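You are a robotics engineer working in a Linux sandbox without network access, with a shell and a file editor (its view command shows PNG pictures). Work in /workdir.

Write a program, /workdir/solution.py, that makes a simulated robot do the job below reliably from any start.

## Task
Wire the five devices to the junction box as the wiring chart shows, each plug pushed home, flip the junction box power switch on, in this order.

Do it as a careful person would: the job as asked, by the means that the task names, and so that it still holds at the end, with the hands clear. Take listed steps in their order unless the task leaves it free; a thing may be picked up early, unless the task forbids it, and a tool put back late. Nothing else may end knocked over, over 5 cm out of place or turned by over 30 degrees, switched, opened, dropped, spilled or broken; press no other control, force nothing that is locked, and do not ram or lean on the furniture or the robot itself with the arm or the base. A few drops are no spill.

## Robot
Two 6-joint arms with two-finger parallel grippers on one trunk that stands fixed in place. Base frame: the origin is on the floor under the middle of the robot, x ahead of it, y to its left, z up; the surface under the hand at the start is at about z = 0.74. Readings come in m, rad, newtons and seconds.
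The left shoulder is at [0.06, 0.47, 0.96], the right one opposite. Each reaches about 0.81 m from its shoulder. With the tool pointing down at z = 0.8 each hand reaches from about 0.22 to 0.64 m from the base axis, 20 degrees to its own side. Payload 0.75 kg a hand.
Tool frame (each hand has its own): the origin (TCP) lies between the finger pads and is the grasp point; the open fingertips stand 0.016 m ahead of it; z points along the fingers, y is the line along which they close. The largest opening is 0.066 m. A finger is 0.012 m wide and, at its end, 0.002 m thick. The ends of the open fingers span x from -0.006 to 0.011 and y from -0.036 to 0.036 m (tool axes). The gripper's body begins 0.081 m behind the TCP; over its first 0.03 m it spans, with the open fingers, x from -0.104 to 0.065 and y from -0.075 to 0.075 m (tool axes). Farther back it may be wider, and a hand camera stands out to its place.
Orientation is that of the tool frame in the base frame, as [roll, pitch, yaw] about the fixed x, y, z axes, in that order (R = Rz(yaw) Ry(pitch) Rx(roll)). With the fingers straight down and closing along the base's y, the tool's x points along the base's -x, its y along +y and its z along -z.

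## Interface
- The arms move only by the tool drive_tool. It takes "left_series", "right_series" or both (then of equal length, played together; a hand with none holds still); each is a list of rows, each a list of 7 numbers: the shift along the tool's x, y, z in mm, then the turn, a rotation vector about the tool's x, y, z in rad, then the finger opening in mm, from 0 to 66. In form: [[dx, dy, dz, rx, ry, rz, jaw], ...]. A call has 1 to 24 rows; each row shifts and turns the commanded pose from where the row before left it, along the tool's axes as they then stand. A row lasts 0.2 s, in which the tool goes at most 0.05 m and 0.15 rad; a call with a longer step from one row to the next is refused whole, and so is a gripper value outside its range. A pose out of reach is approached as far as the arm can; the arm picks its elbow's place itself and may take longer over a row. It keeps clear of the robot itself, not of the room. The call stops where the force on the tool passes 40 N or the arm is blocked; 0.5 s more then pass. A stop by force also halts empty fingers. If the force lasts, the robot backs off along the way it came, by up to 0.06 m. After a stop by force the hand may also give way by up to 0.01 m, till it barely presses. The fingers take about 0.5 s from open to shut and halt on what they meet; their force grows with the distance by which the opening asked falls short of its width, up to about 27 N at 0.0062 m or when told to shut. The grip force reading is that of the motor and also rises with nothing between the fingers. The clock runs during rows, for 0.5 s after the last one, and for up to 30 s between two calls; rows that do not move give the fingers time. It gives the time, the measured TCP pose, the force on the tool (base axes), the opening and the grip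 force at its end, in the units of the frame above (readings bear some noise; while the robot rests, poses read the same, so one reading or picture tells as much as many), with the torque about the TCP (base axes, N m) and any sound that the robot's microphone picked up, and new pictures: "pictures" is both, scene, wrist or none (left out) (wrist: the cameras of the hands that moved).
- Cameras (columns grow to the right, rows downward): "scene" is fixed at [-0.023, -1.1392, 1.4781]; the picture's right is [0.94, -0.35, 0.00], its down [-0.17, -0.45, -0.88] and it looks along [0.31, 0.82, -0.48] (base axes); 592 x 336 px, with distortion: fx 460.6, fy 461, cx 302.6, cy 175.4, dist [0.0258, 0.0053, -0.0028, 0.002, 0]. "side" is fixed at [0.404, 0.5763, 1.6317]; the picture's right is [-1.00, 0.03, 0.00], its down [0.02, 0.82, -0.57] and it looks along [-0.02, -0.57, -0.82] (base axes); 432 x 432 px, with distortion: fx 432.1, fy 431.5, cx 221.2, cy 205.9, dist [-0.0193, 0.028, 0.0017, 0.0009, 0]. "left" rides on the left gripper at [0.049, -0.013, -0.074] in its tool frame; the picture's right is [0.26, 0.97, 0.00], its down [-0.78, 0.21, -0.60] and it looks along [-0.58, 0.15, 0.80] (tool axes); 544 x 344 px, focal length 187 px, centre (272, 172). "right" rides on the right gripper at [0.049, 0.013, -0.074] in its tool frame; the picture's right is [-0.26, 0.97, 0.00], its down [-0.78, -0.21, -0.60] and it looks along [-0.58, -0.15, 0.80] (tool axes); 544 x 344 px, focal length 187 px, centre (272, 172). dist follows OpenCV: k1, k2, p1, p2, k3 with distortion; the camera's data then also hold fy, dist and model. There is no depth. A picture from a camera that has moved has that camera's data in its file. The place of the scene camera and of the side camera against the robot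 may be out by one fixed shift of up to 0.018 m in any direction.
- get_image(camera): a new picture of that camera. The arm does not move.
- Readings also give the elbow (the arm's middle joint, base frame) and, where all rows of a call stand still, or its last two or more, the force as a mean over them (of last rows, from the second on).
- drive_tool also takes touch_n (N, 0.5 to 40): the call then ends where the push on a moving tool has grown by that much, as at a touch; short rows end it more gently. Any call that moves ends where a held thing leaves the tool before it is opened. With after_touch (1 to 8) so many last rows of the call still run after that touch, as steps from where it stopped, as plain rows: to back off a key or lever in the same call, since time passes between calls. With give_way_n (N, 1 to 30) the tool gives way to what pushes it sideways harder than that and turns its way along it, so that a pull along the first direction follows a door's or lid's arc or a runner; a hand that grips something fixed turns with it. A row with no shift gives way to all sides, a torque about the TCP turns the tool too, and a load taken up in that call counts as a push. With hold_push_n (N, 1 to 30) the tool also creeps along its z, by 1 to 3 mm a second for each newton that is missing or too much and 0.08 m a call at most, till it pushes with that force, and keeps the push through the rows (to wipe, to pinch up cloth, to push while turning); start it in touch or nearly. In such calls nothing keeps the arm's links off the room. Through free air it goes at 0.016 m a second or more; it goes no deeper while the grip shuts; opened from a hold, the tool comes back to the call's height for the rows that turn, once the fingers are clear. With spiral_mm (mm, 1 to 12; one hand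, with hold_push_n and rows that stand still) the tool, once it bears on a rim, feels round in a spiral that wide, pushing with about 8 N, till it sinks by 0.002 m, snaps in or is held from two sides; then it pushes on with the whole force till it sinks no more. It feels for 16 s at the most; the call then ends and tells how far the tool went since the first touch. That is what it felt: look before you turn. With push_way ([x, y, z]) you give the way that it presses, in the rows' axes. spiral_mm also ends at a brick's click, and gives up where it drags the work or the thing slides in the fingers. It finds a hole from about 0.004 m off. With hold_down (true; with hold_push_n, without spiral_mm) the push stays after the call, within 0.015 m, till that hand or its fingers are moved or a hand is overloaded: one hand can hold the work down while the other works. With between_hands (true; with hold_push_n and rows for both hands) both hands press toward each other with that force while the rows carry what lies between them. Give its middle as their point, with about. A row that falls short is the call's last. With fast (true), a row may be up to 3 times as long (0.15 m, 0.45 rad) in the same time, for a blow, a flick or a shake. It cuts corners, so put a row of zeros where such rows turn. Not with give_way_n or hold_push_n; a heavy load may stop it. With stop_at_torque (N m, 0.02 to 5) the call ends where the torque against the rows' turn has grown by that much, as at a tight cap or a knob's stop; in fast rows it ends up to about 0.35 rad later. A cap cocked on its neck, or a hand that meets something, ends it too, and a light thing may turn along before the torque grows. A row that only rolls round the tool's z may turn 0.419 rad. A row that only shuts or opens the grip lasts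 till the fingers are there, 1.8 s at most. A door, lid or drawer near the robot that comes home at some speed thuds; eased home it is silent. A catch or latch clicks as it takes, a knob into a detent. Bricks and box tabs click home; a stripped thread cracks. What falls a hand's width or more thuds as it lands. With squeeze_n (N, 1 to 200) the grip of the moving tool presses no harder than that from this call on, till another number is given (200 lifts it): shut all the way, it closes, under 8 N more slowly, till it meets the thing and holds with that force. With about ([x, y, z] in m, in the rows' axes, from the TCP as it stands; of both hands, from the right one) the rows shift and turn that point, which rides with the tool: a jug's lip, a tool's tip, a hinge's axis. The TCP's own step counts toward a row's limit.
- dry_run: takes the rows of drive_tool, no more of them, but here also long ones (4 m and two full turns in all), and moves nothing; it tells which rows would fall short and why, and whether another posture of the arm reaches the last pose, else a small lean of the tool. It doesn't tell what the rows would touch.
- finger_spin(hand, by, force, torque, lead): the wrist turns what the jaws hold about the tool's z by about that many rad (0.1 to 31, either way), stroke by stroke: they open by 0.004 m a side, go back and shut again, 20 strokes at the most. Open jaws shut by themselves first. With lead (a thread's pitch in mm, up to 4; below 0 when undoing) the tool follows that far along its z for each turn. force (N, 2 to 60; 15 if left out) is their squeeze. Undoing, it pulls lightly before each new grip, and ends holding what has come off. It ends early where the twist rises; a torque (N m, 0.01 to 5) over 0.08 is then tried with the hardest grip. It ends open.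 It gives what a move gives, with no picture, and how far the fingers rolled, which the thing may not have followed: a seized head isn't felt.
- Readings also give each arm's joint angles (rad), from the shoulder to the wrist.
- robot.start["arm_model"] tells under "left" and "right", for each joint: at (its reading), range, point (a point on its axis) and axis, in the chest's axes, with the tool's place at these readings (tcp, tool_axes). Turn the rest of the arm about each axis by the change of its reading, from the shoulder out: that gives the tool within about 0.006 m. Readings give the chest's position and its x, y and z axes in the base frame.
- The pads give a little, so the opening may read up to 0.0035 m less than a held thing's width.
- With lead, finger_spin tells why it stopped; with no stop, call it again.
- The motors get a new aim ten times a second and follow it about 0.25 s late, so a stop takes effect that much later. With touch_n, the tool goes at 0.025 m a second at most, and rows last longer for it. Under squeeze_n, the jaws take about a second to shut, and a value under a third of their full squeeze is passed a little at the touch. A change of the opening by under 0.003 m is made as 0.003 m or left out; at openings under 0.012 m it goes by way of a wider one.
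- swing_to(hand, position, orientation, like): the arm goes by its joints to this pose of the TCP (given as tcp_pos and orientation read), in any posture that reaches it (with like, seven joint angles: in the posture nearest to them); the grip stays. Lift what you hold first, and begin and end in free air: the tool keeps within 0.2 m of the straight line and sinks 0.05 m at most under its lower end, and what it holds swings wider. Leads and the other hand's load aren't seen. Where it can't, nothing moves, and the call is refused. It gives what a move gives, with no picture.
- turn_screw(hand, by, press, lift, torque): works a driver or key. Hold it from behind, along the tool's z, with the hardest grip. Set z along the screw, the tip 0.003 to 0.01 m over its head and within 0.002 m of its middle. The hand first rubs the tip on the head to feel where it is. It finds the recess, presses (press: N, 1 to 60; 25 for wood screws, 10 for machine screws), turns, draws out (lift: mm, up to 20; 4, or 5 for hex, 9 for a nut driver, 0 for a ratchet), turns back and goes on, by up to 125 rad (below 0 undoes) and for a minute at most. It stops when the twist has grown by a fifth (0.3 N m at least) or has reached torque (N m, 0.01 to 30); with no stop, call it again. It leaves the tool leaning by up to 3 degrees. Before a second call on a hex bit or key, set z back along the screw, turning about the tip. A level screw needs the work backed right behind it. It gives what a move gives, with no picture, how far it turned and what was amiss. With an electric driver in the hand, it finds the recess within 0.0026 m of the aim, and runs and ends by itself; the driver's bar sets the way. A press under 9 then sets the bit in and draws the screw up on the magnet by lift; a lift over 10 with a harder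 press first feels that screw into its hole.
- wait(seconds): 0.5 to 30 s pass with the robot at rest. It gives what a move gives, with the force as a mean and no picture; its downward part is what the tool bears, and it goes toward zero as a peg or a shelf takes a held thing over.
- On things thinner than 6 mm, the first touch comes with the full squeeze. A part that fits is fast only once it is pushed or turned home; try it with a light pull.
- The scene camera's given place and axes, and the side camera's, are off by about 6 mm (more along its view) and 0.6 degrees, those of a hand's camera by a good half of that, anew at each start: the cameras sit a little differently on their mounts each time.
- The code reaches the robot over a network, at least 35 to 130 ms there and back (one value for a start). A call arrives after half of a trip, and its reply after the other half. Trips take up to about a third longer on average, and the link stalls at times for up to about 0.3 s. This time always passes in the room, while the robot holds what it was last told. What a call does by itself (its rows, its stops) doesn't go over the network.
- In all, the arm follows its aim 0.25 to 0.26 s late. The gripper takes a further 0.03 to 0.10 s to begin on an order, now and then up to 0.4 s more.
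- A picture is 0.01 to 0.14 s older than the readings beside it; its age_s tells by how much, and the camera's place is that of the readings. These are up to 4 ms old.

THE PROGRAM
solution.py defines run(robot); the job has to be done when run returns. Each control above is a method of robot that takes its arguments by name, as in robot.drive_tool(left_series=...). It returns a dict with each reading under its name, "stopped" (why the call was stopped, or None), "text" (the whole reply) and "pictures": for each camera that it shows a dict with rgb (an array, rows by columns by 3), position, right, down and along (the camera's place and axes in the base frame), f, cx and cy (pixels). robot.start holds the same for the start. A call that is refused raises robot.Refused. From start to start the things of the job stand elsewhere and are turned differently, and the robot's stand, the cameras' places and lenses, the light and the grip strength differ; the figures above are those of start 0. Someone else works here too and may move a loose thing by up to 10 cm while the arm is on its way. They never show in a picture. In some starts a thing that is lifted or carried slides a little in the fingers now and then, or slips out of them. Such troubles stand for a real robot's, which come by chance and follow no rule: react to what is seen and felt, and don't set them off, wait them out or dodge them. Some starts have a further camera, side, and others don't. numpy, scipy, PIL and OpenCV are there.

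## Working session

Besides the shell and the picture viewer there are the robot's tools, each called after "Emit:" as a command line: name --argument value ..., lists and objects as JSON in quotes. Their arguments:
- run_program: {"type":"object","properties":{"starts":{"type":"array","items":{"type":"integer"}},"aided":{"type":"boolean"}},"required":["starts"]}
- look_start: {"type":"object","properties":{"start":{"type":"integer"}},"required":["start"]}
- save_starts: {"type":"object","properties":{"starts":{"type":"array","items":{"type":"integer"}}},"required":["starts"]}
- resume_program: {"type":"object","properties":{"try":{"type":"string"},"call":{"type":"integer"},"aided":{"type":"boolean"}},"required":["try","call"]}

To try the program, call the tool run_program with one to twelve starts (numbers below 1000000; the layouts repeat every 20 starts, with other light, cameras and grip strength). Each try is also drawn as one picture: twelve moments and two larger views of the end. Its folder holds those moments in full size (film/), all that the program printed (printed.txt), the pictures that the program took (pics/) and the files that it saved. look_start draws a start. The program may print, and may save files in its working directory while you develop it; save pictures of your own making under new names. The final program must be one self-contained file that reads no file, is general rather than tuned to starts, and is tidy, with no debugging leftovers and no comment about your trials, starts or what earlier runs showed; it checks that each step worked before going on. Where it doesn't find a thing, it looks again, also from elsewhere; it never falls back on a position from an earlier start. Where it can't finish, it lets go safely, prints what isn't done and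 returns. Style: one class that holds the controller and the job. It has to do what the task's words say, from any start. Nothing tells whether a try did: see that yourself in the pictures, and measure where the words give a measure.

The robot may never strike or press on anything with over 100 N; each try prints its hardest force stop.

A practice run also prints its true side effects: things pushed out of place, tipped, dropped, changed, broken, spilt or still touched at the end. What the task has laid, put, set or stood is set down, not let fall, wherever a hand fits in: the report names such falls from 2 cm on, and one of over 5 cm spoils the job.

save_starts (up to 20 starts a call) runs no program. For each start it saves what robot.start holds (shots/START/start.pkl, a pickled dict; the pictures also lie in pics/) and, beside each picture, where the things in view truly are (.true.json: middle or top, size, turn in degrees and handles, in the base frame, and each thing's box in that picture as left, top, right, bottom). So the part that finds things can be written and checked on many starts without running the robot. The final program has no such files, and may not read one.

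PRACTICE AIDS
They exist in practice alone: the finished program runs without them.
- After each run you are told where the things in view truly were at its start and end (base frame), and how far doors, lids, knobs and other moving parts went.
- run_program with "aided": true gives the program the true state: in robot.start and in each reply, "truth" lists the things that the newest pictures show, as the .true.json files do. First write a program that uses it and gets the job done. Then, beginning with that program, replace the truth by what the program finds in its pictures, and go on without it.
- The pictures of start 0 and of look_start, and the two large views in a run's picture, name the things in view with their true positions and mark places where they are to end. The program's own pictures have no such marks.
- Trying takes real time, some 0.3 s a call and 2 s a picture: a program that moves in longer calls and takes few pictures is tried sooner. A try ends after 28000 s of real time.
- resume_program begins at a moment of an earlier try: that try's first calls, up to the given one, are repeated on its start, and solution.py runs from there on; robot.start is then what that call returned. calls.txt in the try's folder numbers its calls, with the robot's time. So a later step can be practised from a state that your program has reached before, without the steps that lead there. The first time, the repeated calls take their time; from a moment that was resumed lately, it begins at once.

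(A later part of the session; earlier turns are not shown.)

View /workdir/v/q.png

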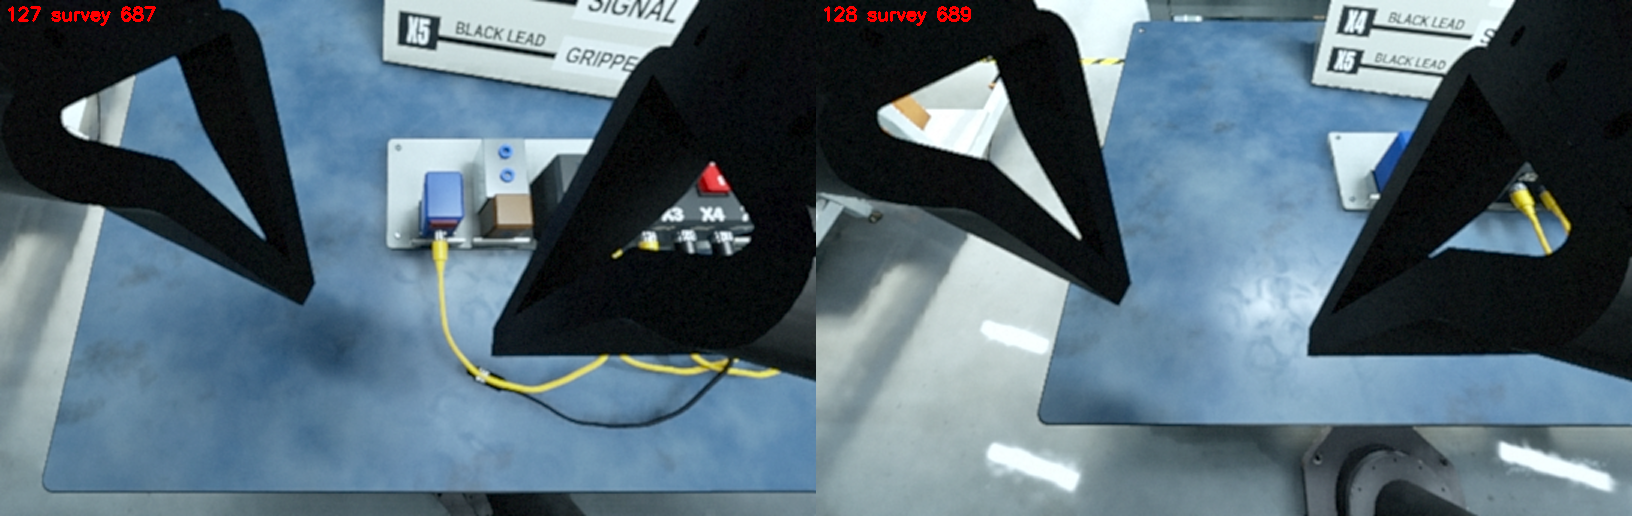

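```bash
cd /workdir; wc -l src/*.py; cat src/g_job.py
```

```text
  133 src/a_geom.py
  214 src/b_panel.py
  176 src/c_plugs.py
   90 src/c_wires.py
   81 src/c_xplan.py
   55 src/c_zhand.py
  254 src/d_ctrl.py
   46 src/e_setup.py
  119 src/f_survey.py
  440 src/g_job.py
 1608 total

    # ------------------------------------------------------------ planning

    def advance(self):
        """Takes the next step: finishes a lead that is begun, else moves one out of the way or begins one."""
        for lead in self.leads:
            if lead.plugs[0].socket:
                return self.connect(lead.plugs[1], PARTNER[lead.plugs[0].socket])
        just_laid = {i for i, lead in enumerate(self.leads) for plug in lead.plugs
                     if np.linalg.norm(plug.pose[:2] - self.laid) < 35}
        above = {(k, i) if just_laid == {k} else (i, k) for i, k in itertools.permutations(range(len(self.leads)), 2)
                 if lies_on(self.views, self.leads[i], self.leads[k])}
        ports = {port for port in CHART if not {port, CHART[port]} & self.seated}
        number, goal = plan_work(self.leads, above, ports, [self.lanes_for(lead) for lead in self.leads])
        right, left = self.leads[number].plugs
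        if isinstance(goal, str):
            right_socket, left_socket = sorted((goal, CHART[goal]), key=lambda name: SOCKETS[name][0])
            ways = [(SOCKETS[left_socket][0] - right.pose[1], left, left_socket),
                    (left.pose[1] - SOCKETS[right_socket][0], right, right_socket)]
            return self.connect(*min(ways, key=lambda way: abs(way[0] - 130) + 1000 * (way[0] < 40))[1:])
        moves = [(plug, spot) for plug, spot in zip((right, left), goal.poses) if np.linalg.norm(plug.pose[:2] - spot[:2]) > 35]
        self.clearings += 1
        return self.shift(*moves[-1 if goal.middle > (right.pose[1] + left.pose[1]) / 2 else 0])

    def lanes_for(self, lead):
        """The lanes that this lead can be moved into, each with its cost."""
        def grasps(pose):
            return {(arm.hand, pitch) for arm in self.arms for pitch in (0, 20)
                    if self.reaches(arm, *(raised(tool_at(hold_for(lead.kind, pitch), pose), z) for z in (0, 100)), spare=True)}

        takes, lanes = [grasps(plug.pose) for plug in lead.plugs], []
        for there in (lane_placing(lead.kind, y) for y in LANES if self.clearings < 12 and self.setbacks < 3):
            moves = [(np.linalg.norm(plug.pose[:2] - spot[:2]), take, grasps(spot))
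                     for plug, spot, take in zip(lead.plugs, there.poses, takes)]
            moves = [move for move in moves if move[0] > 35]
            if moves and all(take & lay for _, take, lay in moves) and not there.arches & self.seated:
                lanes.append((sum(50 + max(0.2 * way, 0.6 * way - 60) + 60 * all(pitch == 0 for _, pitch in lay)
                                  for way, _, lay in moves), there))
        return lanes

    def arches(self):
        """The ports whose leads are in at both ends."""
        return [port for port, device in CHART.items() if {port, device} <= self.seated]

    def covered(self, points, margin=18):
        """Whether these points lie under an arch."""
        return np.any([np.zeros(points.shape[:-1]), *(under_arch(points, port, margin) for port in self.arches())], axis=0)

    def choose(self, options):
        """The first of these options, after repeated setbacks a later one; None if there is none."""
        return [None, *itertools.islice(options, 1 + self.setbacks // 2)][-1]

    def reaches(self, arm, *poses, spare=False):
        return all(self.joints_for(arm, *pose, arm.rest, spare) is not None for pose in poses)

    def can_take(self, arm, plug, hold, spare=True):
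        """Whether the arm reaches the plug with this hold, and its hand has room there."""
        place, axes = tool_at(hold, plug.pose)
        points = hand_points(2 * RADII[plug.kind][2] + 8) @ axes.T + place
        return (self.reaches(arm, *(raised((place, axes), z) for z in (-2.5, TRAVEL_HEIGHT - place[2])), spare=spare)
                and all(clearance(points + height * Z, self.seated) > 0.1 + 2.4 * spare for height in range(0, 60, 8)))

    def roll_for(self, arm, hold, name):
        """The least roll with which the arm reaches this socket, or None."""
        y = SOCKETS[name][0]
        poses = (HOME + 8, y, SOCKET_Z, 0, 0), (-35, y, CARRY_HEIGHT + 5, 0, 0)
        for roll in -arm.side * np.array([0, 7, 14, 21]):
            if self.reaches(arm, *(tool_at(hold, pose, roll) for pose in poses)):
                return roll
        return None

    def ways_in(self, name):
        """The arms, holds and rolls with which a plug can be put into this socket, each with its cost."""
        ways = []
        for arm, (pitch, back) in itertools.product(self.arms, [*itertools.product((20, 27, 34, 42, 15), (0, 5)), (10, 5)]):
            hold = hold_for(SOCKETS[name][1], pitch, back=back)
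            roll = self.roll_for(arm, hold, name)
            if roll is not None:
                ways.append(Thing(arm=arm, hold=hold, roll=roll, cost=abs(roll) + abs(pitch - 20) + 2 * back))
        return ways

    def direct_ways(self, plug, name):
        """The ways in which one hand takes this plug and puts it in, the best first."""
        leftward = (SOCKETS[name][0] + plug.pose[1] + 2 * self.origin[1]) / 100
        ways = sorted(self.ways_in(name), key=lambda way: way.cost - way.arm.side * leftward)
        return (way for way in ways if self.can_take(way.arm, plug, way.hold))

    def free_spot(self, arm, plug, hold, name):
        """Where this arm can lay the plug down so that it can be taken to its socket from there, or None."""
        spots = np.array(list(itertools.product(range(-200, -65, 15), range(-400, 401, 15), [RADII[plug.kind][1]],
                                                np.radians([0, -30, 30, -60, 60]), [0])))
        about = np.array(list(itertools.product(range(-30, 31, 6), range(-24, 25, 4), [0])))
        points = spots[:, None, :3] + about @ np.array([plug_axes(spot).T for spot in spots])
        clutter = 1 - colours_at(self.views, points)[..., 0].mean(1)
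        cost = (600 * clutter + 0.3 * np.linalg.norm(spots[:, :2] - plug.pose[:2], axis=1)
                + 0.1 * np.abs(spots[:, 1] - SOCKETS[name][0]) + 25 * np.abs(spots[:, 3]))
        cost += 200 * self.covered(plug_ends(spots)).any(1) + 60 * self.covered(spots, 70)
        if PARTNER[name] in self.seated:
            tails = spots[:, :2] - 50 * direction(spots[:, 3])[:, :2]
            cost[np.linalg.norm(tails - (HOME - 50, SOCKETS[PARTNER[name]][0]), axis=1) > 0.75 * CABLE_LENGTH] = np.inf
        ways, least, best = self.ways_in(name), np.inf, None
        for spot, price in sorted(zip(spots, cost), key=lambda pair: pair[1]):
            if price >= least:
                break
            if self.can_take(arm, Thing(kind=plug.kind, pose=spot), hold):
                settled = spot * (1, 1, 1, 0.3, 1)  # the cable turns a plug that is let go
                for extra, leeway in ((100, (0, 10, 0, -0.1, 0)), (50, (0, 10, 0, -0.3, 0)), (0, (0, 10, 0, -0.5, 0))):
                    landings = Thing(kind=plug.kind, pose=settled + leeway), Thing(kind=plug.kind, pose=settled - leeway)
                    if not all(any(self.can_take(way.arm, landing, way.hold) for way in ways) for landing in landings):
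                        break
                    if price + extra < least:
                        least, best = price + extra, spot
        return best

    # ------------------------------------------------------------ handling plugs

    def take(self, arm, plug, hold):
        """Picks the plug up; gives the hold as it came out, or None if the plug wasn't there or wasn't gripped."""
        self.take_over(arm)
        arm.jaw = 0.0
        if not self.travel(arm, *raised(tool_at(hold, plug.pose), 95)):
            return None
        views = [self.look_at_bench(arm)]
        found = [p for p in find_plugs(views, 0.6) if p.kind == plug.kind and np.linalg.norm(p.pose[:2] - plug.pose[:2]) < 12]
        plug = fit_plug(views + self.views, plug.kind, found[0].pose if found else plug.pose, (2, 2, 2, 0.06, 0.05))
        if plug_fit(views[0], plug.kind, plug.pose[None])[0] < 0.58 or not self.can_take(arm, plug, hold, False):
            return None
        above = raised(tool_at(hold, plug.pose), 26)
        if not self.move(arm, raised(above, 34), above, step=15):
            return None
        self.grip(arm, 2 * RADII[plug.kind][2] + (4 if crowded(views, plug) else (8, 5, 12)[self.setbacks % 3]))
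        arm.trim = np.clip(above[0] - self.pose(arm)[0], -3, 3) * (0.7, 0.7, 0)
        views.append(self.look_at_bench(arm))
        plug = fit_plug(views, plug.kind, plug.pose, (1.5, 1.5, 1, 0.04, 0.03))
        grasp = tool_at(hold, plug.pose)
        if (plug_fit(views[1], plug.kind, plug.pose[None])[0] < 0.5
                or not self.move(arm, raised(grasp, 18), raised(grasp, -2.5), step=6)):
            return None
        self.grip(arm, 0)
        offset = plug_axes(plug.pose).T @ (self.pose(arm)[0] - plug.pose[:3])
        if self.holds(arm, plug.kind) and offset[2] < hold[0][2] + 7:
            self.draw_out(arm, plug)
            return np.array([offset[0], 0, max(offset[2], hold[0][2] - 0.8)]), hold[1]
        self.let_go(arm, plug.kind)
        return None

    def draw_out(self, arm, plug):
        """Draws a gripped plug back, low over the bench, from under an arch or a seated plug that it would catch on."""
        back = next((back for back in (0, 15, 30, 45) if not self.covered(plug_ends(plug.pose) - back * X).any()), 0)
        if any(abs(SOCKETS[name][0] - plug.pose[1]) < 45 for name in self.seated):
            back = max(back, plug.pose[0] + 72)
        if back > 0:
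            low = raised(self.pose(arm), 5)
            self.move(arm, low, ahead(raised(low, 3), -back), step=10)

    @staticmethod
    def holds(arm, kind):
        return -2.3 < arm.gap - 2 * RADII[kind][2] < 0.8

    def ease(self, arm):
        """Takes the force off the tool where it stands."""
        self.play(arm, self.rows_for_joints(arm, arm.q, arm.q, stride=12))

    def let_go(self, arm, kind, room=7):
        """Eases off, opens the fingers by so much and draws them up."""
        self.ease(arm)
        self.grip(arm, max(arm.gap, 2 * RADII[kind][2]) + room)
        place, axes = self.pose(arm)
        self.move(arm, (place + 50 * Z - 8 * axes[:, 2], axes), step=15)

    def carry(self, arm, hold, goal, roll=0.0):
        """Lifts the held plug over the cables and brings it above the goal, keeping away from the panel."""
        arm.trim = np.zeros(3)
        place, axes = self.pose(arm)
        lifted = np.r_[place[:2], CARRY_HEIGHT + hold[0][2]]
        over, final = tool_at(hold, (*goal[:2], CARRY_HEIGHT, *goal[3:]), roll)
        way, across = [(lifted, axes)], abs(over[1] - lifted[1])
        if across > 25:
            corner = -85 if across > 130 else min(over[0], -85)  # a long haul stays forward, or the lead slides off the bench
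            way += [(np.r_[min(lifted[0], -70), lifted[1:]], axes), (np.r_[corner, over[1:]], final)]
        if arm.astray:
            self.move(arm, way[0], step=18)
            self.regain_aim(arm)
        return self.move(arm, *way, (over, final), step=18)

    def lay_down(self, arm, plug, hold, spot):
        """Lays the held plug on this spot, or failing that back where it lay; True if it got to the spot."""
        goals = [plug.pose] if spot is None else [spot, plug.pose]
        there = next((goal for goal in goals if arm.gap > 3 and self.carry(arm, hold, goal)), None)
        if there is not None:
            self.move(arm, raised(tool_at(hold, there), 12), step=12)
            self.move(arm, tool_at(hold, there), step=5)
            self.laid = there[:2]
        done = spot is not None and there is spot and arm.gap > 3
        self.let_go(arm, plug.kind, 28 if done else 7)  # the cable may twist the plug round between the fingers
        return done

    def line_up(self, arm, mouth):
        """Brings the tool to 4 mm short of this pose; the stroke is repeated, trimmed by its miss, till it ends in line."""
        back, near = ahead(mouth, -15), ahead(mouth, -4)
        for _ in range(4):
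            if not self.move(arm, back, step=8):
                return False
            self.regain_aim(arm)
            if not self.move(arm, near, step=4, start=back):
                return False
            miss = near[0] - self.pose(arm)[0]
            if np.linalg.norm(miss[1:]) < 0.9:
                break
            arm.trim = np.clip(arm.trim + 0.85 * miss, -10, 10)
        return np.linalg.norm(miss[1:]) < 4

    def shove(self, arm, line, force):
        """A short push toward the panel (N) that draws the tool onto the line of this pose; True once the plug is home."""
        here = self.pose(arm)[0]
        stray = np.clip(line[0] - here, -4, 4) * (0, 1, 1)
        joints = self.path(arm, [(here + stray + 2.5 * X, line[1])], 50.0, (here, line[1]))
        if joints:
            out, back = (self.rows_for_joints(arm, joints[-1], joints[0], push, 147) for push in (force * X + 2 * stray, None))
            self.play(arm, out + [[0.0] * 6 + [arm.jaw]] + back, fast=True)
        return "snap" in self.heard

    def enter(self, arm, mouth):
        """Feels the lined-up tip into the socket; gives the x at which it first touched, or None if it met the rim."""
        lag = mouth[0][0] - 4 - self.pose(arm)[0][0]
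        for before, depth in zip((-4, 0, 2, 4, 6, 8), (0, 2, 4, 6, 8, 10)):
            self.move(arm, ahead(mouth, depth), step=2.5, start=ahead(mouth, before))
            touch = self.pose(arm)[0][0]
            if mouth[0][0] + depth - touch > lag + 1.2:
                break
        snapped = any(self.shove(arm, (self.pose(arm)[0] if force < 13 else mouth[0], mouth[1]), force) for force in (4, 8, 13))
        here = self.pose(arm)[0]
        return touch if snapped or (here[0] > touch + 1.8 and np.linalg.norm((here - mouth[0])[1:]) < 5) else None

    def rock(self, arm, line, rise):
        """Tilts the hand, which is on this line, about the tip of the entered plug (degrees); gives its new line."""
        place, turn, tip = self.pose(arm)[0], rotation(-np.radians(rise) * Y), np.array([3, 0, SOCKET_Z])
        tilted = tip + turn @ (np.r_[place[0], line[0][1:]] - tip), turn @ line[1]
        self.move(arm, tilted, step=10, start=(place, line[1]), push=3 * X)
        return tilted

    def work_home(self, arm, line, forces, limit, way):
        """Shoves the entered plug ever harder, then tilted this way and the other, since it only goes in when it is level."""
        tilt = 0
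        for force, rise in [(force, 0) for force in forces] + [(forces[-1], way * rise) for rise in (4, -4, 8, -8)]:
            if "snap" in self.heard or self.pose(arm)[0][0] > limit:
                break
            if rise != tilt:
                line, tilt = self.rock(arm, line, rise - tilt), rise
            self.shove(arm, line, force)
        if "snap" in self.heard:
            return self.shove(arm, line, 16)
        if tilt:
            self.rock(arm, line, -tilt)
        return False

    def push_from_behind(self, arm, name, axes):
        """Takes the plug that sticks in this socket by its boot, where it can't slip, and shoves it home."""
        y, kind, _ = SOCKETS[name]
        boot = np.array([HOME - 19, y, SOCKET_Z - 3])
        for _ in range(3):
            behind = boot - axes @ FINGER_FRONT, axes
            self.grip(arm, 2 * RADII[kind][2] + 4)
            self.move(arm, ahead(behind, -3), step=5)
            self.move(arm, behind, step=3, start=ahead(behind, -3))
            self.grip(arm, 0)
            if 4 < arm.gap < 11:
                limit = self.pose(arm)[0][0] + 12
                return any(self.work_home(arm, behind, forces, limit, -1) for forces in ((22, 27, 32), (38,)))
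            boot += -4 * X if arm.gap > 4 else 4 * X if arm.gap > 0.7 else -6 * Z  # it met the body, the cable or nothing
        return False

    def push_in(self, arm, plug, hold, name, roll):
        """Finds the socket with the held plug's tip and pushes the plug home; a plug that won't enter is laid down again."""
        place, axes = tool_at(hold, (TOUCH, SOCKETS[name][0] + 0.5 * arm.side, SOCKET_Z + 0.2, 0, 0), roll)
        self.heard = ""
        for aside, up in ((0, 0), (0, 2.5), (0, -2.5), (2.5, 0), (-2.5, 0), (0, 5), (0, -5)):
            mouth = place + (0, aside, up), axes
            if not (self.holds(arm, plug.kind) and self.line_up(arm, mouth)):
                break
            touch = self.enter(arm, mouth)
            if touch is not None:
                home = (self.work_home(arm, mouth, (18, 22, 26), touch + 9, 1 if up > 0 else -1)
                        or self.push_from_behind(arm, name, axes))
                self.seated.add(name)
                self.unsnapped = self.unsnapped - {name} if home else self.unsnapped | {name}
                self.doubt |= not home
                self.let_go(arm, plug.kind)
                return home
        self.seated.discard(name)
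        self.move(arm, ahead(self.pose(arm), -18), step=6)
        self.lay_down(arm, plug, hold, self.free_spot(arm, plug, hold, name))
        return False

    def connect(self, plug, name):
        """One try at bringing this plug into this socket, or to where that can be done."""
        if plug.pose[2] < 15 and self.covered(plug.pose) and self.setbacks % 5 < 2 and self.drag(plug):
            return False
        way = self.choose(self.direct_ways(plug, name))
        if way is None or self.setbacks % 5 == 4:
            return self.shift(plug, name=name)
        hold = self.take(way.arm, plug, way.hold)
        if hold is None:
            return False
        if self.carry(way.arm, hold, (TOUCH - 15, SOCKETS[name][0], SOCKET_Z, 0, 0), way.roll):
            return self.push_in(way.arm, plug, hold, name, way.roll)
        self.lay_down(way.arm, plug, hold, self.free_spot(way.arm, plug, hold, name))
        return False

    def shift(self, plug, spot=None, name=None):
        """Lays the plug on this spot, or else where a hand that reaches this socket can take it."""
        def ways():
            arms = sorted(self.arms, key=lambda arm: -arm.side * (plug.pose[1] + self.origin[1]))
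            for spare, yaw, pitch, arm in itertools.product((True, False), (0, 180), (20, 30, 10, 0, 42, -12), arms):
                hold = hold_for(plug.kind, pitch, yaw)
                if self.can_take(arm, plug, hold, spare):
                    goal = self.free_spot(arm, plug, hold, name) if name else spot
                    if goal is not None and self.can_take(arm, Thing(kind=plug.kind, pose=goal), hold, spare):
                        yield arm, hold, goal

        way = self.choose(ways())
        if way is None:
            self.drag(plug)
            return False
        arm, hold, goal = way
        hold = self.take(arm, plug, hold)
        return hold is not None and self.lay_down(arm, plug, hold, goal)

    def drag(self, plug):
        """Pulls a plug out into the open by its cable; False if no hand gets at that."""
        lead = next(lead for lead in self.leads if any(p is plug for p in lead.plugs))
        if lead.path is None:
            cable = plug.pose[:3] - np.outer(range(24, 60, 6), direction(plug.pose[3]))
        else:
            cable = lead.path if lead.plugs[0] is plug else lead.path[::-1]
        stations = sorted(range(1, len(cable[:24]) - 1), key=lambda k: self.covered(cable[k], 30))
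        for k, length, yaw, pitch, arm in itertools.product(stations, (60, 45), (0, 180), (20, 35, 5, -10), self.arms):
            x, y, _ = cable[k - 1] - cable[k + 1]
            piece = Thing(kind=plug.kind, pose=np.array([*cable[k, :2], RADII[plug.kind][1], np.arctan2(y, x), 0]))
            hold = hold_for(plug.kind, pitch, yaw)
            grasp = tool_at(hold, piece.pose)
            if (cable[k, 0] - length > BENCH_EDGE + 10 and self.can_take(arm, piece, hold)
                    and self.reaches(arm, ahead(grasp, -length))):
                self.take_over(arm)
                arm.jaw = 0.0
                self.travel(arm, *raised(grasp, 95))
                self.move(arm, raised(grasp, 26), step=15)
                self.grip(arm, 16)
                self.move(arm, raised(grasp, 18), raised(grasp, -2.5), step=6)
                self.grip(arm, 0)
                self.move(arm, raised(grasp, 5), ahead(raised(grasp, 5), -length), step=8)
                self.let_go(arm, plug.kind)
                return True
        return False

    def reseat(self, name, gap):
        """Takes a plug that stands out of its socket by this gap and puts it in anew."""
        plug = seated_plug(name)
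        plug.pose[0] -= gap
        hold = hold_for(plug.kind, 20)
        ways = [(self.roll_for(arm, hold, name), arm) for arm in self.arms]
        for roll, arm in sorted((way for way in ways if way[0] is not None), key=lambda way: abs(way[0]))[:1]:
            grasp = tool_at(hold, plug.pose, roll)
            self.take_over(arm)
            arm.jaw = 2 * RADII[plug.kind][2] + 6
            self.travel(arm, *raised(grasp, 40))
            self.move(arm, raised(grasp, 15), grasp, step=6)
            self.grip(arm, 0)
            self.push_in(arm, Thing(kind=plug.kind, pose=lane_placing(plug.kind, plug.pose[1]).poses[0]), hold, name, roll)

    def wire(self):
        """Plugs the leads in; True when all plugs are seen to be home."""
        for _ in range(70):
            proud = self.check_seats() if self.doubt or len(self.seated) == len(SOCKETS) else {}
            if proud:
                self.setbacks += 1
                self.reseat(*proud.popitem())
                self.doubt = True
            elif len(self.seated) == len(SOCKETS):
                return True
            else:
                self.setbacks = 0 if self.find_leads() and self.advance() else self.setbacks + 1
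            if self.setbacks > 10:
                break
        self.seated -= set(self.check_seats())
        return False

    # ------------------------------------------------------------ the power switch

    def press_switch(self):
        """Presses the near end of the rocker with shut fingers, ever harder till it clicks; True if the lamp is lit."""
        leans = [(arm, attitude(-arm.side * yaw, pitch)) for yaw, pitch in ((0, 20), (25, 25), (45, 30)) for arm in self.arms]
        ways = [(arm, (ROCKER_END - axes @ FINGERTIP, axes)) for arm, axes in leans]
        ways = [(arm, touch) for arm, touch in ways if self.reaches(arm, raised(touch, -6), raised(touch, 45))]
        if not ways:
            return False
        arm, touch = ways[0]
        self.take_over(arm)
        arm.jaw = 0.0
        self.travel(arm, *raised(touch, 45))
        self.move(arm, raised(touch, 20), step=10)
        self.move(arm, raised(touch, 8), step=5)
        arm.trim = np.clip(touch[0] + 8 * Z - self.pose(arm)[0], -3, 3)
        self.heard = ""
        for force in (0, 4, 8, 13, 19, 26, 33):
            if not self.move(arm, raised(touch, -2), step=4, start=raised(touch, 2), push=-force * Z) or "click" in self.heard:
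                break
        self.ease(arm)
        self.move(arm, raised(touch, 45), step=15)
        arm.jaw = 66.0
        for aside in (0, 30, 60, -30):
            self.travel(arm, *self.reachable(arm, POWER_LAMP + (-50, aside * arm.side, 65), 0, 15))
            view = self.look(arm)
            if sample(self.hidden(view, 16), project(view, POWER_LAMP[None]), 1.0)[0] < 0.5:
                break
        return lamp_is_lit(view)

    # ------------------------------------------------------------ the job

    def work(self):
        """Does the job; gives what is left undone, or None."""
        if not self.find_panel():
            return "the junction box was not found, so nothing is wired and the power is off"
        if not self.wire():
            return f"no plug is home in {', '.join(sorted(set(SOCKETS) - self.seated))}, so the power is left off"
        if not any(self.press_switch() for _ in range(3)):
            return "all is wired, but the power lamp did not come on"
        return None

    def run(self):
        """Does the job, takes the hands clear and tells how it went."""
        try:
            undone = self.work()
        except self.robot.Refused as refusal:
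            undone = f"the robot refused a move ({refusal}); plugs are home in: {', '.join(sorted(self.seated))}"
            for arm in self.arms:
                if arm.jaw == 0 and arm.gap > 3:
                    self.let_go(arm, "black")
        self.take_over(None)
        print(f"Not done: {undone}." if undone else "All five devices are wired and the power is on.")
```

```bash
cd /workdir; cat src/f_survey.py src/c_wires.py src/c_xplan.py
```

```text
    # ------------------------------------------------------------ looking over the bench

    def take_over(self, arm):
        """Sends the other arm out of the way."""
        for other in self.arms:
            if other is not arm and np.linalg.norm(self.pose(other)[0] - self.rest_pose(other)[0]) > 30:
                self.travel(other, *self.rest_pose(other))

    def travel(self, arm, place, axes):
        """Takes an empty hand to this pose, above everything on the bench."""
        arm.trim = np.zeros(3)
        if arm.astray:
            self.move(arm, raised(self.pose(arm), max(TRAVEL_HEIGHT - self.pose(arm)[0][2], 5)))
            self.regain_aim(arm)
        here, now = self.pose(arm)
        height = max(TRAVEL_HEIGHT, min(here[2], place[2]))
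        up, over = ([(np.r_[p[:2], height], r)] * bool(p[2] < height - 5) for p, r in ((here, now), (place, axes)))
        for way in (up + over, up + [self.rest_pose(arm)] + over):
            if self.path(arm, way + [(place, axes)], 35.0):
                return self.move(arm, *way, (place, axes))
        self.move(arm, (here + 60 * Z, now))
        self.swing(arm, *self.to_base(*self.rest_pose(arm)))
        return self.move(arm, *over, (place, axes))

    def lookouts(self):
        """Poses that look down on the bench, each with the cells that it shows well."""
        found = []
        for arm in self.arms:
            view = self.in_hand(next(v for v, _, _ in self.sightings if v.arm is arm))
            blind = finger_mask(view, 66.0, 14)
            blind[:14] = blind[-14:] = blind[:, :14] = blind[:, -14:] = 1
            for x, y, z, pitch in itertools.product((-190, -130, -70, -10), range(-480, 481, 60), (170, 230), (-25, -12, 0)):
                place, axes = np.array([x, y, z], float), attitude(0, pitch) @ rotation(np.radians(15) * arm.side * Z)
                if self.joints_for(arm, place, axes) is not None:
                    there = Thing(**{**vars(view), "place": place + axes @ view.place, "axes": axes @ view.axes})
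                    steep = unit(there.place - BENCH_CELLS)[:, 2] > 0.72
                    shown = steep & (sample(blind, project(there, BENCH_CELLS), 1.0) < 0.5)
                    found.append(Thing(arm=arm, pose=(place, axes), shown=shown))
        return found

    def survey(self, wanted, share=0.97, shun=()):
        """Takes as few pictures as show the wanted cells of the bench, from other posts than those to shun."""
        self.posts = self.posts or self.lookouts()
        posts = [post for post in self.posts
                 if all(np.linalg.norm(post.pose[0] - view.post.pose[0]) > 70 or post.arm is not view.arm for view in shun)]
        left = wanted & np.any([post.shown for post in posts], axis=0)
        chosen, enough = [], (1 - share) * left.sum()
        while left.sum() > enough:
            chosen.append(max(posts, key=lambda post: (post.shown & left).sum()))
            left &= ~chosen[-1].shown
        views = []
        for arm in sorted(self.arms, key=lambda a: a.side * self.to_base(*self.pose(a))[0][1]):
            way = -arm.side if views else arm.side
            for post in sorted((p for p in chosen if p.arm is arm), key=lambda p: way * p.pose[0][1]):
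                self.take_over(arm)
                arm.jaw = 66.0
                self.travel(arm, *post.pose)
                views.append(self.look_at_bench(arm))
                views[-1].post = post
        return views

    def look_at_bench(self, arm):
        """A view with its colour maps, in which the fingers and the seated plugs are blanked out."""
        view = self.look(arm)
        view.maps = colour_maps(view, self.hidden(view))
        for name in self.seated:
            paint_out(view, seated_plug(name), (0, 0, 0, 0))
        view.soft = cv2.GaussianBlur(view.maps, (0, 0), 0.6)
        return view

    def find_leads(self):
        """The leads that still have a loose plug. While one is missing, the bench is looked over again from elsewhere."""
        wanted = np.ones(len(BENCH_CELLS), bool)
        if self.leads:
            known = np.concatenate([np.linspace(lead.plugs[0].pose[:2], lead.plugs[1].pose[:2], 9) for lead in self.leads]
                                   + [lead.path[:, :2] for lead in self.leads if lead.path is not None])
            wanted = np.linalg.norm(BENCH_CELLS[:, None, :2] - known, axis=-1).min(1) < 75
        views = []
        for least in (0.67, 0.64, 0.6):
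            views += self.survey(wanted | bool(views), shun=views)
            plugs = [plug for plug in sorted(find_plugs(views, least), key=lambda plug: -plug.score)
                     if all(np.linalg.norm(plug.pose[:3] - seated_plug(name).pose[:3]) > 33 for name in self.seated)]
            found = {kind: [plug for plug in plugs if plug.kind == kind] for kind in KINDS}
            if any(plug.score > 0.72 for kind in KINDS for plug in found[kind][self.empty_sockets(kind):]):
                self.doubt = bool(self.check_seats())
            self.views, self.leads = views, []
            for kind in KINDS:
                empty = self.empty_sockets(kind)
                begun = [seated_plug(name) for name in sorted(self.seated)
                         if SOCKETS[name][1] == kind and PARTNER[name] not in self.seated]
                self.leads += pair_up(views, begun + found[kind][:empty + 1], (empty - len(begun)) // 2)
            if sum(lead.fit > 0.1 for lead in self.leads) + len(self.arches()) == len(CHART):
                break
        return self.leads

    def empty_sockets(self, kind):
        return sum(name not in self.seated for name in SOCKETS if SOCKETS[name][1] == kind)

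    def check_seats(self):
        """Looks at the seated plugs and strikes off those that are gone. Gives the gaps of those that aren't home."""
        unseen, proud, self.doubt = set(self.seated), {}, False
        for arm, y in itertools.product(self.arms, (170, 36, -36, -140, -240, 100, -200)):
            pose = self.reachable(arm, (-45, y, 125), 0, 25)
            if abs(pose[0][1] - y) > 80 or not any(abs(SOCKETS[name][0] - pose[0][1]) < 110 for name in unseen):
                continue
            self.take_over(arm)
            arm.jaw = 66.0
            self.travel(arm, *pose)
            view = self.look(arm)
            for name in sorted(unseen):
                seen = seat_gap(view, name, self.hidden(view))
                if seen:
                    unseen.remove(name)
                    if seen[0] < 0.5:
                        self.seated.remove(name)
                    elif seen[1] > 3 or name in self.unsnapped:
                        proud[name] = seen[1]
        return proud


# ---------------------------------------------------------------- cables

CABLE_LENGTH = 324.0
CABLE_STEP = 6.0


def colours_at(views, points):
    """The colour maps at these points, mostly from the view that looks straight down on them; 0 where unseen."""
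    total = 0.0
    for view in views:
        steep = np.maximum(unit(view.place - points)[..., 2:], 0)
        total = total + sample(view.soft, project(view, points)) * steep ** 16
    return total / (total.sum(-1, keepdims=True) + 1e-4)


def crowded(views, plug):
    """Whether something lies so close beside the plug that fingers opened wide would take it along."""
    beside = np.array([[(s, side * (RADII[plug.kind][2] + u), 0) for s in range(-14, 7, 4) for u in (2, 3.5, 5)]
                       for side in (-1, 1)])
    points = (plug.pose[:3] + beside @ plug_axes(plug.pose).T) * (1, 1, 0) + 2.5 * Z
    return colours_at(views, points)[..., 0].mean(1).min() < 0.6


def trace_cable(views, plug, other):
    """The cable's likeliest path from one plug to the other, and how well it fits the views."""
    tail, end = (p.pose[:3] - 24 * direction(*p.pose[3:]) for p in (plug, other))
    turns = np.array([-0.36, -0.24, -0.15, -0.07, 0, 0.07, 0.15, 0.24, 0.36])
    paths, headings, scores = tail[None, None], np.array([plug.pose[3] + np.pi]), np.zeros(1)
    best = 0.0, None
    for count in range(1, int(CABLE_LENGTH / CABLE_STEP) + 2):
        left = CABLE_LENGTH - count * CABLE_STEP
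        headings = headings[:, None] + turns
        points = paths[:, -1:] + CABLE_STEP * direction(headings)
        points[..., 2] = 2.5 + (tail[2] - 2.5) * (1 + np.cos(np.pi * min(count * CABLE_STEP / 230, 1))) / 2
        seen = colours_at(views, points)
        if plug.kind == "black":
            seen *= on_bench(points)[..., None]
        gain = seen[..., 1 + KINDS.index(plug.kind)] + 0.55 * (1 - seen.sum(-1)) - 3 * turns ** 2
        scores, points, headings = (scores[:, None] + gain).ravel(), points.reshape(-1, 3), headings.ravel()
        lead = np.clip(left / 3, 0, 35)
        span = np.linalg.norm((points + lead * (direction(headings) + direction(other.pose[3])) - end)[:, :2], axis=1)
        short = np.maximum(span + 2 * lead - max(left, 0) - 2, 0)
        if short.min() > 15:
            break
        order = np.argsort(0.25 * short - scores)
        cells = (np.c_[points[:, :2] / 3, headings / 0.18].round() @ (1e6, 1e3, 1))[order]
        keep = order[np.sort(np.unique(cells, return_index=True)[1])[:450]]
        paths = np.concatenate([paths[keep // len(turns)], points[keep, None]], 1)
        headings, scores = headings[keep], scores[keep]
        if left < 20:
            fits = scores / count - 0.01 * span[keep] - 0.2 * (1 - np.cos(headings - other.pose[3]))
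            best = max(best, (fits.max(), paths[fits.argmax()]), key=lambda b: b[0])
    return best


def pair_up(views, plugs, free):
    """Joins plugs of one kind into the leads that fit the views best, at most so many of them wholly loose.

    A lead's seated or right plug is its first.
    """
    plugs, leads = sorted(plugs, key=lambda plug: (not plug.socket, plug.pose[1])), {}
    for (i, first), (k, second) in itertools.combinations(enumerate(plugs), 2):
        if not second.socket and np.linalg.norm(first.pose[:2] - second.pose[:2]) < CABLE_LENGTH + 48:
            fit, path = trace_cable(views, first, second)
            leads[i, k] = Thing(kind=first.kind, plugs=[first, second], fit=fit, path=path)
    choices = [[leads[ends] for ends in chosen] for size in range(4) for chosen in itertools.combinations(leads, size)
               if len(set(sum(chosen, ()))) == 2 * size and sum(not plugs[i].socket for i, _ in chosen) <= free]
    return max(choices, key=lambda chosen: sum(lead.fit + sum(plug.score for plug in lead.plugs) for lead in chosen))


def lies_on(views, upper, lower):
    """Whether the first lead's cable crosses over the second's. Of two alike, the nearer one is taken to be on top."""
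    if upper is lower or upper.path is None or lower.path is None:
        return False
    yellow, black = (np.linspace(lead.path[:-1], lead.path[1:], 6, False, axis=1).reshape(-1, 3)
                     for lead in sorted((upper, lower), key=lambda lead: KINDS.index(lead.kind)))
    apart = np.linalg.norm(yellow[:, None, :2] - black[None, :, :2], axis=-1).min(1)
    if apart.min() > 2.5:
        return False
    if upper.kind == lower.kind:
        return upper.path[:, 0].mean() < lower.path[:, 0].mean()
    stretch = np.abs(np.arange(len(apart)) - apart.argmin()) < 24
    across = unit(np.cross(np.gradient(yellow, axis=0), Z))
    points = (yellow[:, None] + np.arange(-6, 6.1)[:, None] * across[:, None])[stretch]
    view = max(views, key=lambda v: sample(v.maps, project(v, points)).sum(-1).min() * unit(v.place - points[0, 0])[2])
    rgb = sample(view.rgb, project(view, points)).astype(float)
    amount = np.maximum(rgb[..., :2].mean(-1) - rgb[..., 2], 0).sum(1)
    return (amount.min() > 0.6 * np.percentile(amount, 75)) == (upper.kind == "yellow")


# ---------------------------------------------------------------- the order of work

LANES = np.arange(-480, 481, 40)
TANGLE_COST = 900


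def plug_ends(poses):
    poses = np.asarray(poses)
    return poses[..., None, :3] + np.array([[-24], [0], [24]]) * direction(poses[..., None, 3])


def under_arch(points, port, margin=18):
    """Whether these points lie under or close by the arch of the lead that is plugged in at this port."""
    a, b = SOCKETS[port][0], SOCKETS[CHART[port]][0]
    depth, width = 0.39 * np.sqrt(CABLE_LENGTH ** 2 - (a - b) ** 2) + margin, abs(a - b) / 2 + 4 + margin
    return np.hypot(np.minimum(points[..., 0] - HOME + 24, 0) / depth, (points[..., 1] - (a + b) / 2) / width) < 1


def placing(poses, cable):
    """A way for a lead to lie: its plugs' poses, the arches they would be under, and the stretch of lanes it takes up."""
    taken = np.vstack([*plug_ends(poses), cable])[:, 1]
    return Thing(poses=poses, middle=(poses[0][1] + poses[1][1]) / 2, low=taken.min(), high=taken.max(),
                 arches={port for port in CHART if under_arch(plug_ends(poses), port).any()})


def lane_placing(kind, y):
    """A lead laid in this lane: farther from the panel where arches will reach out over it."""
    near, far = (placing([np.array([x, y + side, RADII[kind][1], 0, 0]) for side in (-50, 50)],
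                         [(x - 100, y + side, 0) for side in (-72, 72)]) for x in (-100.0, -160.0))
    return far if near.arches else near


def arch_middle(port):
    return (SOCKETS[port][0] + SOCKETS[CHART[port]][0]) / 2


def wiring_order(leads, lying, above, ports):
    """The cost of plugging in the leads as they lie, the least hindered first, and the lead and port to begin with."""
    left = {}
    for kind in KINDS:
        left.update(zip(sorted((i for i, lead in enumerate(leads) if lead.kind == kind), key=lambda i: lying[i].middle),
                        sorted((port for port in ports if SOCKETS[port][1] == kind), key=arch_middle)))
    steps = []
    while left:
        costs = {i: 0.1 * abs(lying[i].middle - arch_middle(port)) + sum(
            TANGLE_COST * ((port in lying[k].arches) + ((k, i) in above))
            + 60 * ((lying[k].middle - lying[i].middle) * (lying[k].middle - arch_middle(port)) < 0) for k in left if k != i)
            for i, port in left.items()}
        i = min(costs, key=costs.get)
        steps.append((costs[i], i, left.pop(i)))
    return sum(step[0] for step in steps), steps[0][1:]


def plan_work(leads, above, ports, lanes):
    """The first step of the cheapest way to wire the leads so that none gets under another's arch.

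    Leads may first be moved into free lanes; lanes lists each lead's choices with their cost, and above the pairs of
    which the first lies on the second. Gives a lead's number and either its port or its placing in a lane.
    """
    now = [placing([plug.pose for plug in lead.plugs], np.empty((0, 3)) if lead.path is None else lead.path) for lead in leads]
    count = itertools.count()
    queue, seen, best = [(0.0, next(count), (None,) * len(leads), None)], set(), (np.inf, None)
    while queue and queue[0][0] < best[0] and len(seen) < 20000:
        cost, _, chosen, first = heapq.heappop(queue)
        if chosen in seen:
            continue
        seen.add(chosen)
        lying = [now[i] if lane is None else lanes[i][lane][1] for i, lane in enumerate(chosen)]
        still = {(k, i) for k, i in above if chosen[k] is None}
        rest, start = wiring_order(leads, lying, still, ports)
        best = min(best, (cost + rest, first or start), key=lambda b: b[0])
        for i in (i for i, lane in enumerate(chosen) if lane is None and all(i != lower for _, lower in still)):
            others = lying[:i] + lying[i + 1:]
            for lane, (price, there) in enumerate(lanes[i]):
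                if all(other.low > there.high or other.high < there.low for other in others):
                    passed = sum((other.middle - there.middle) * (other.middle - now[i].middle) < 0 for other in others)
                    heapq.heappush(queue, (cost + price + 200 * passed, next(count),
                                           chosen[:i] + (lane,) + chosen[i + 1:], first or (i, there)))
    return best[1]
```

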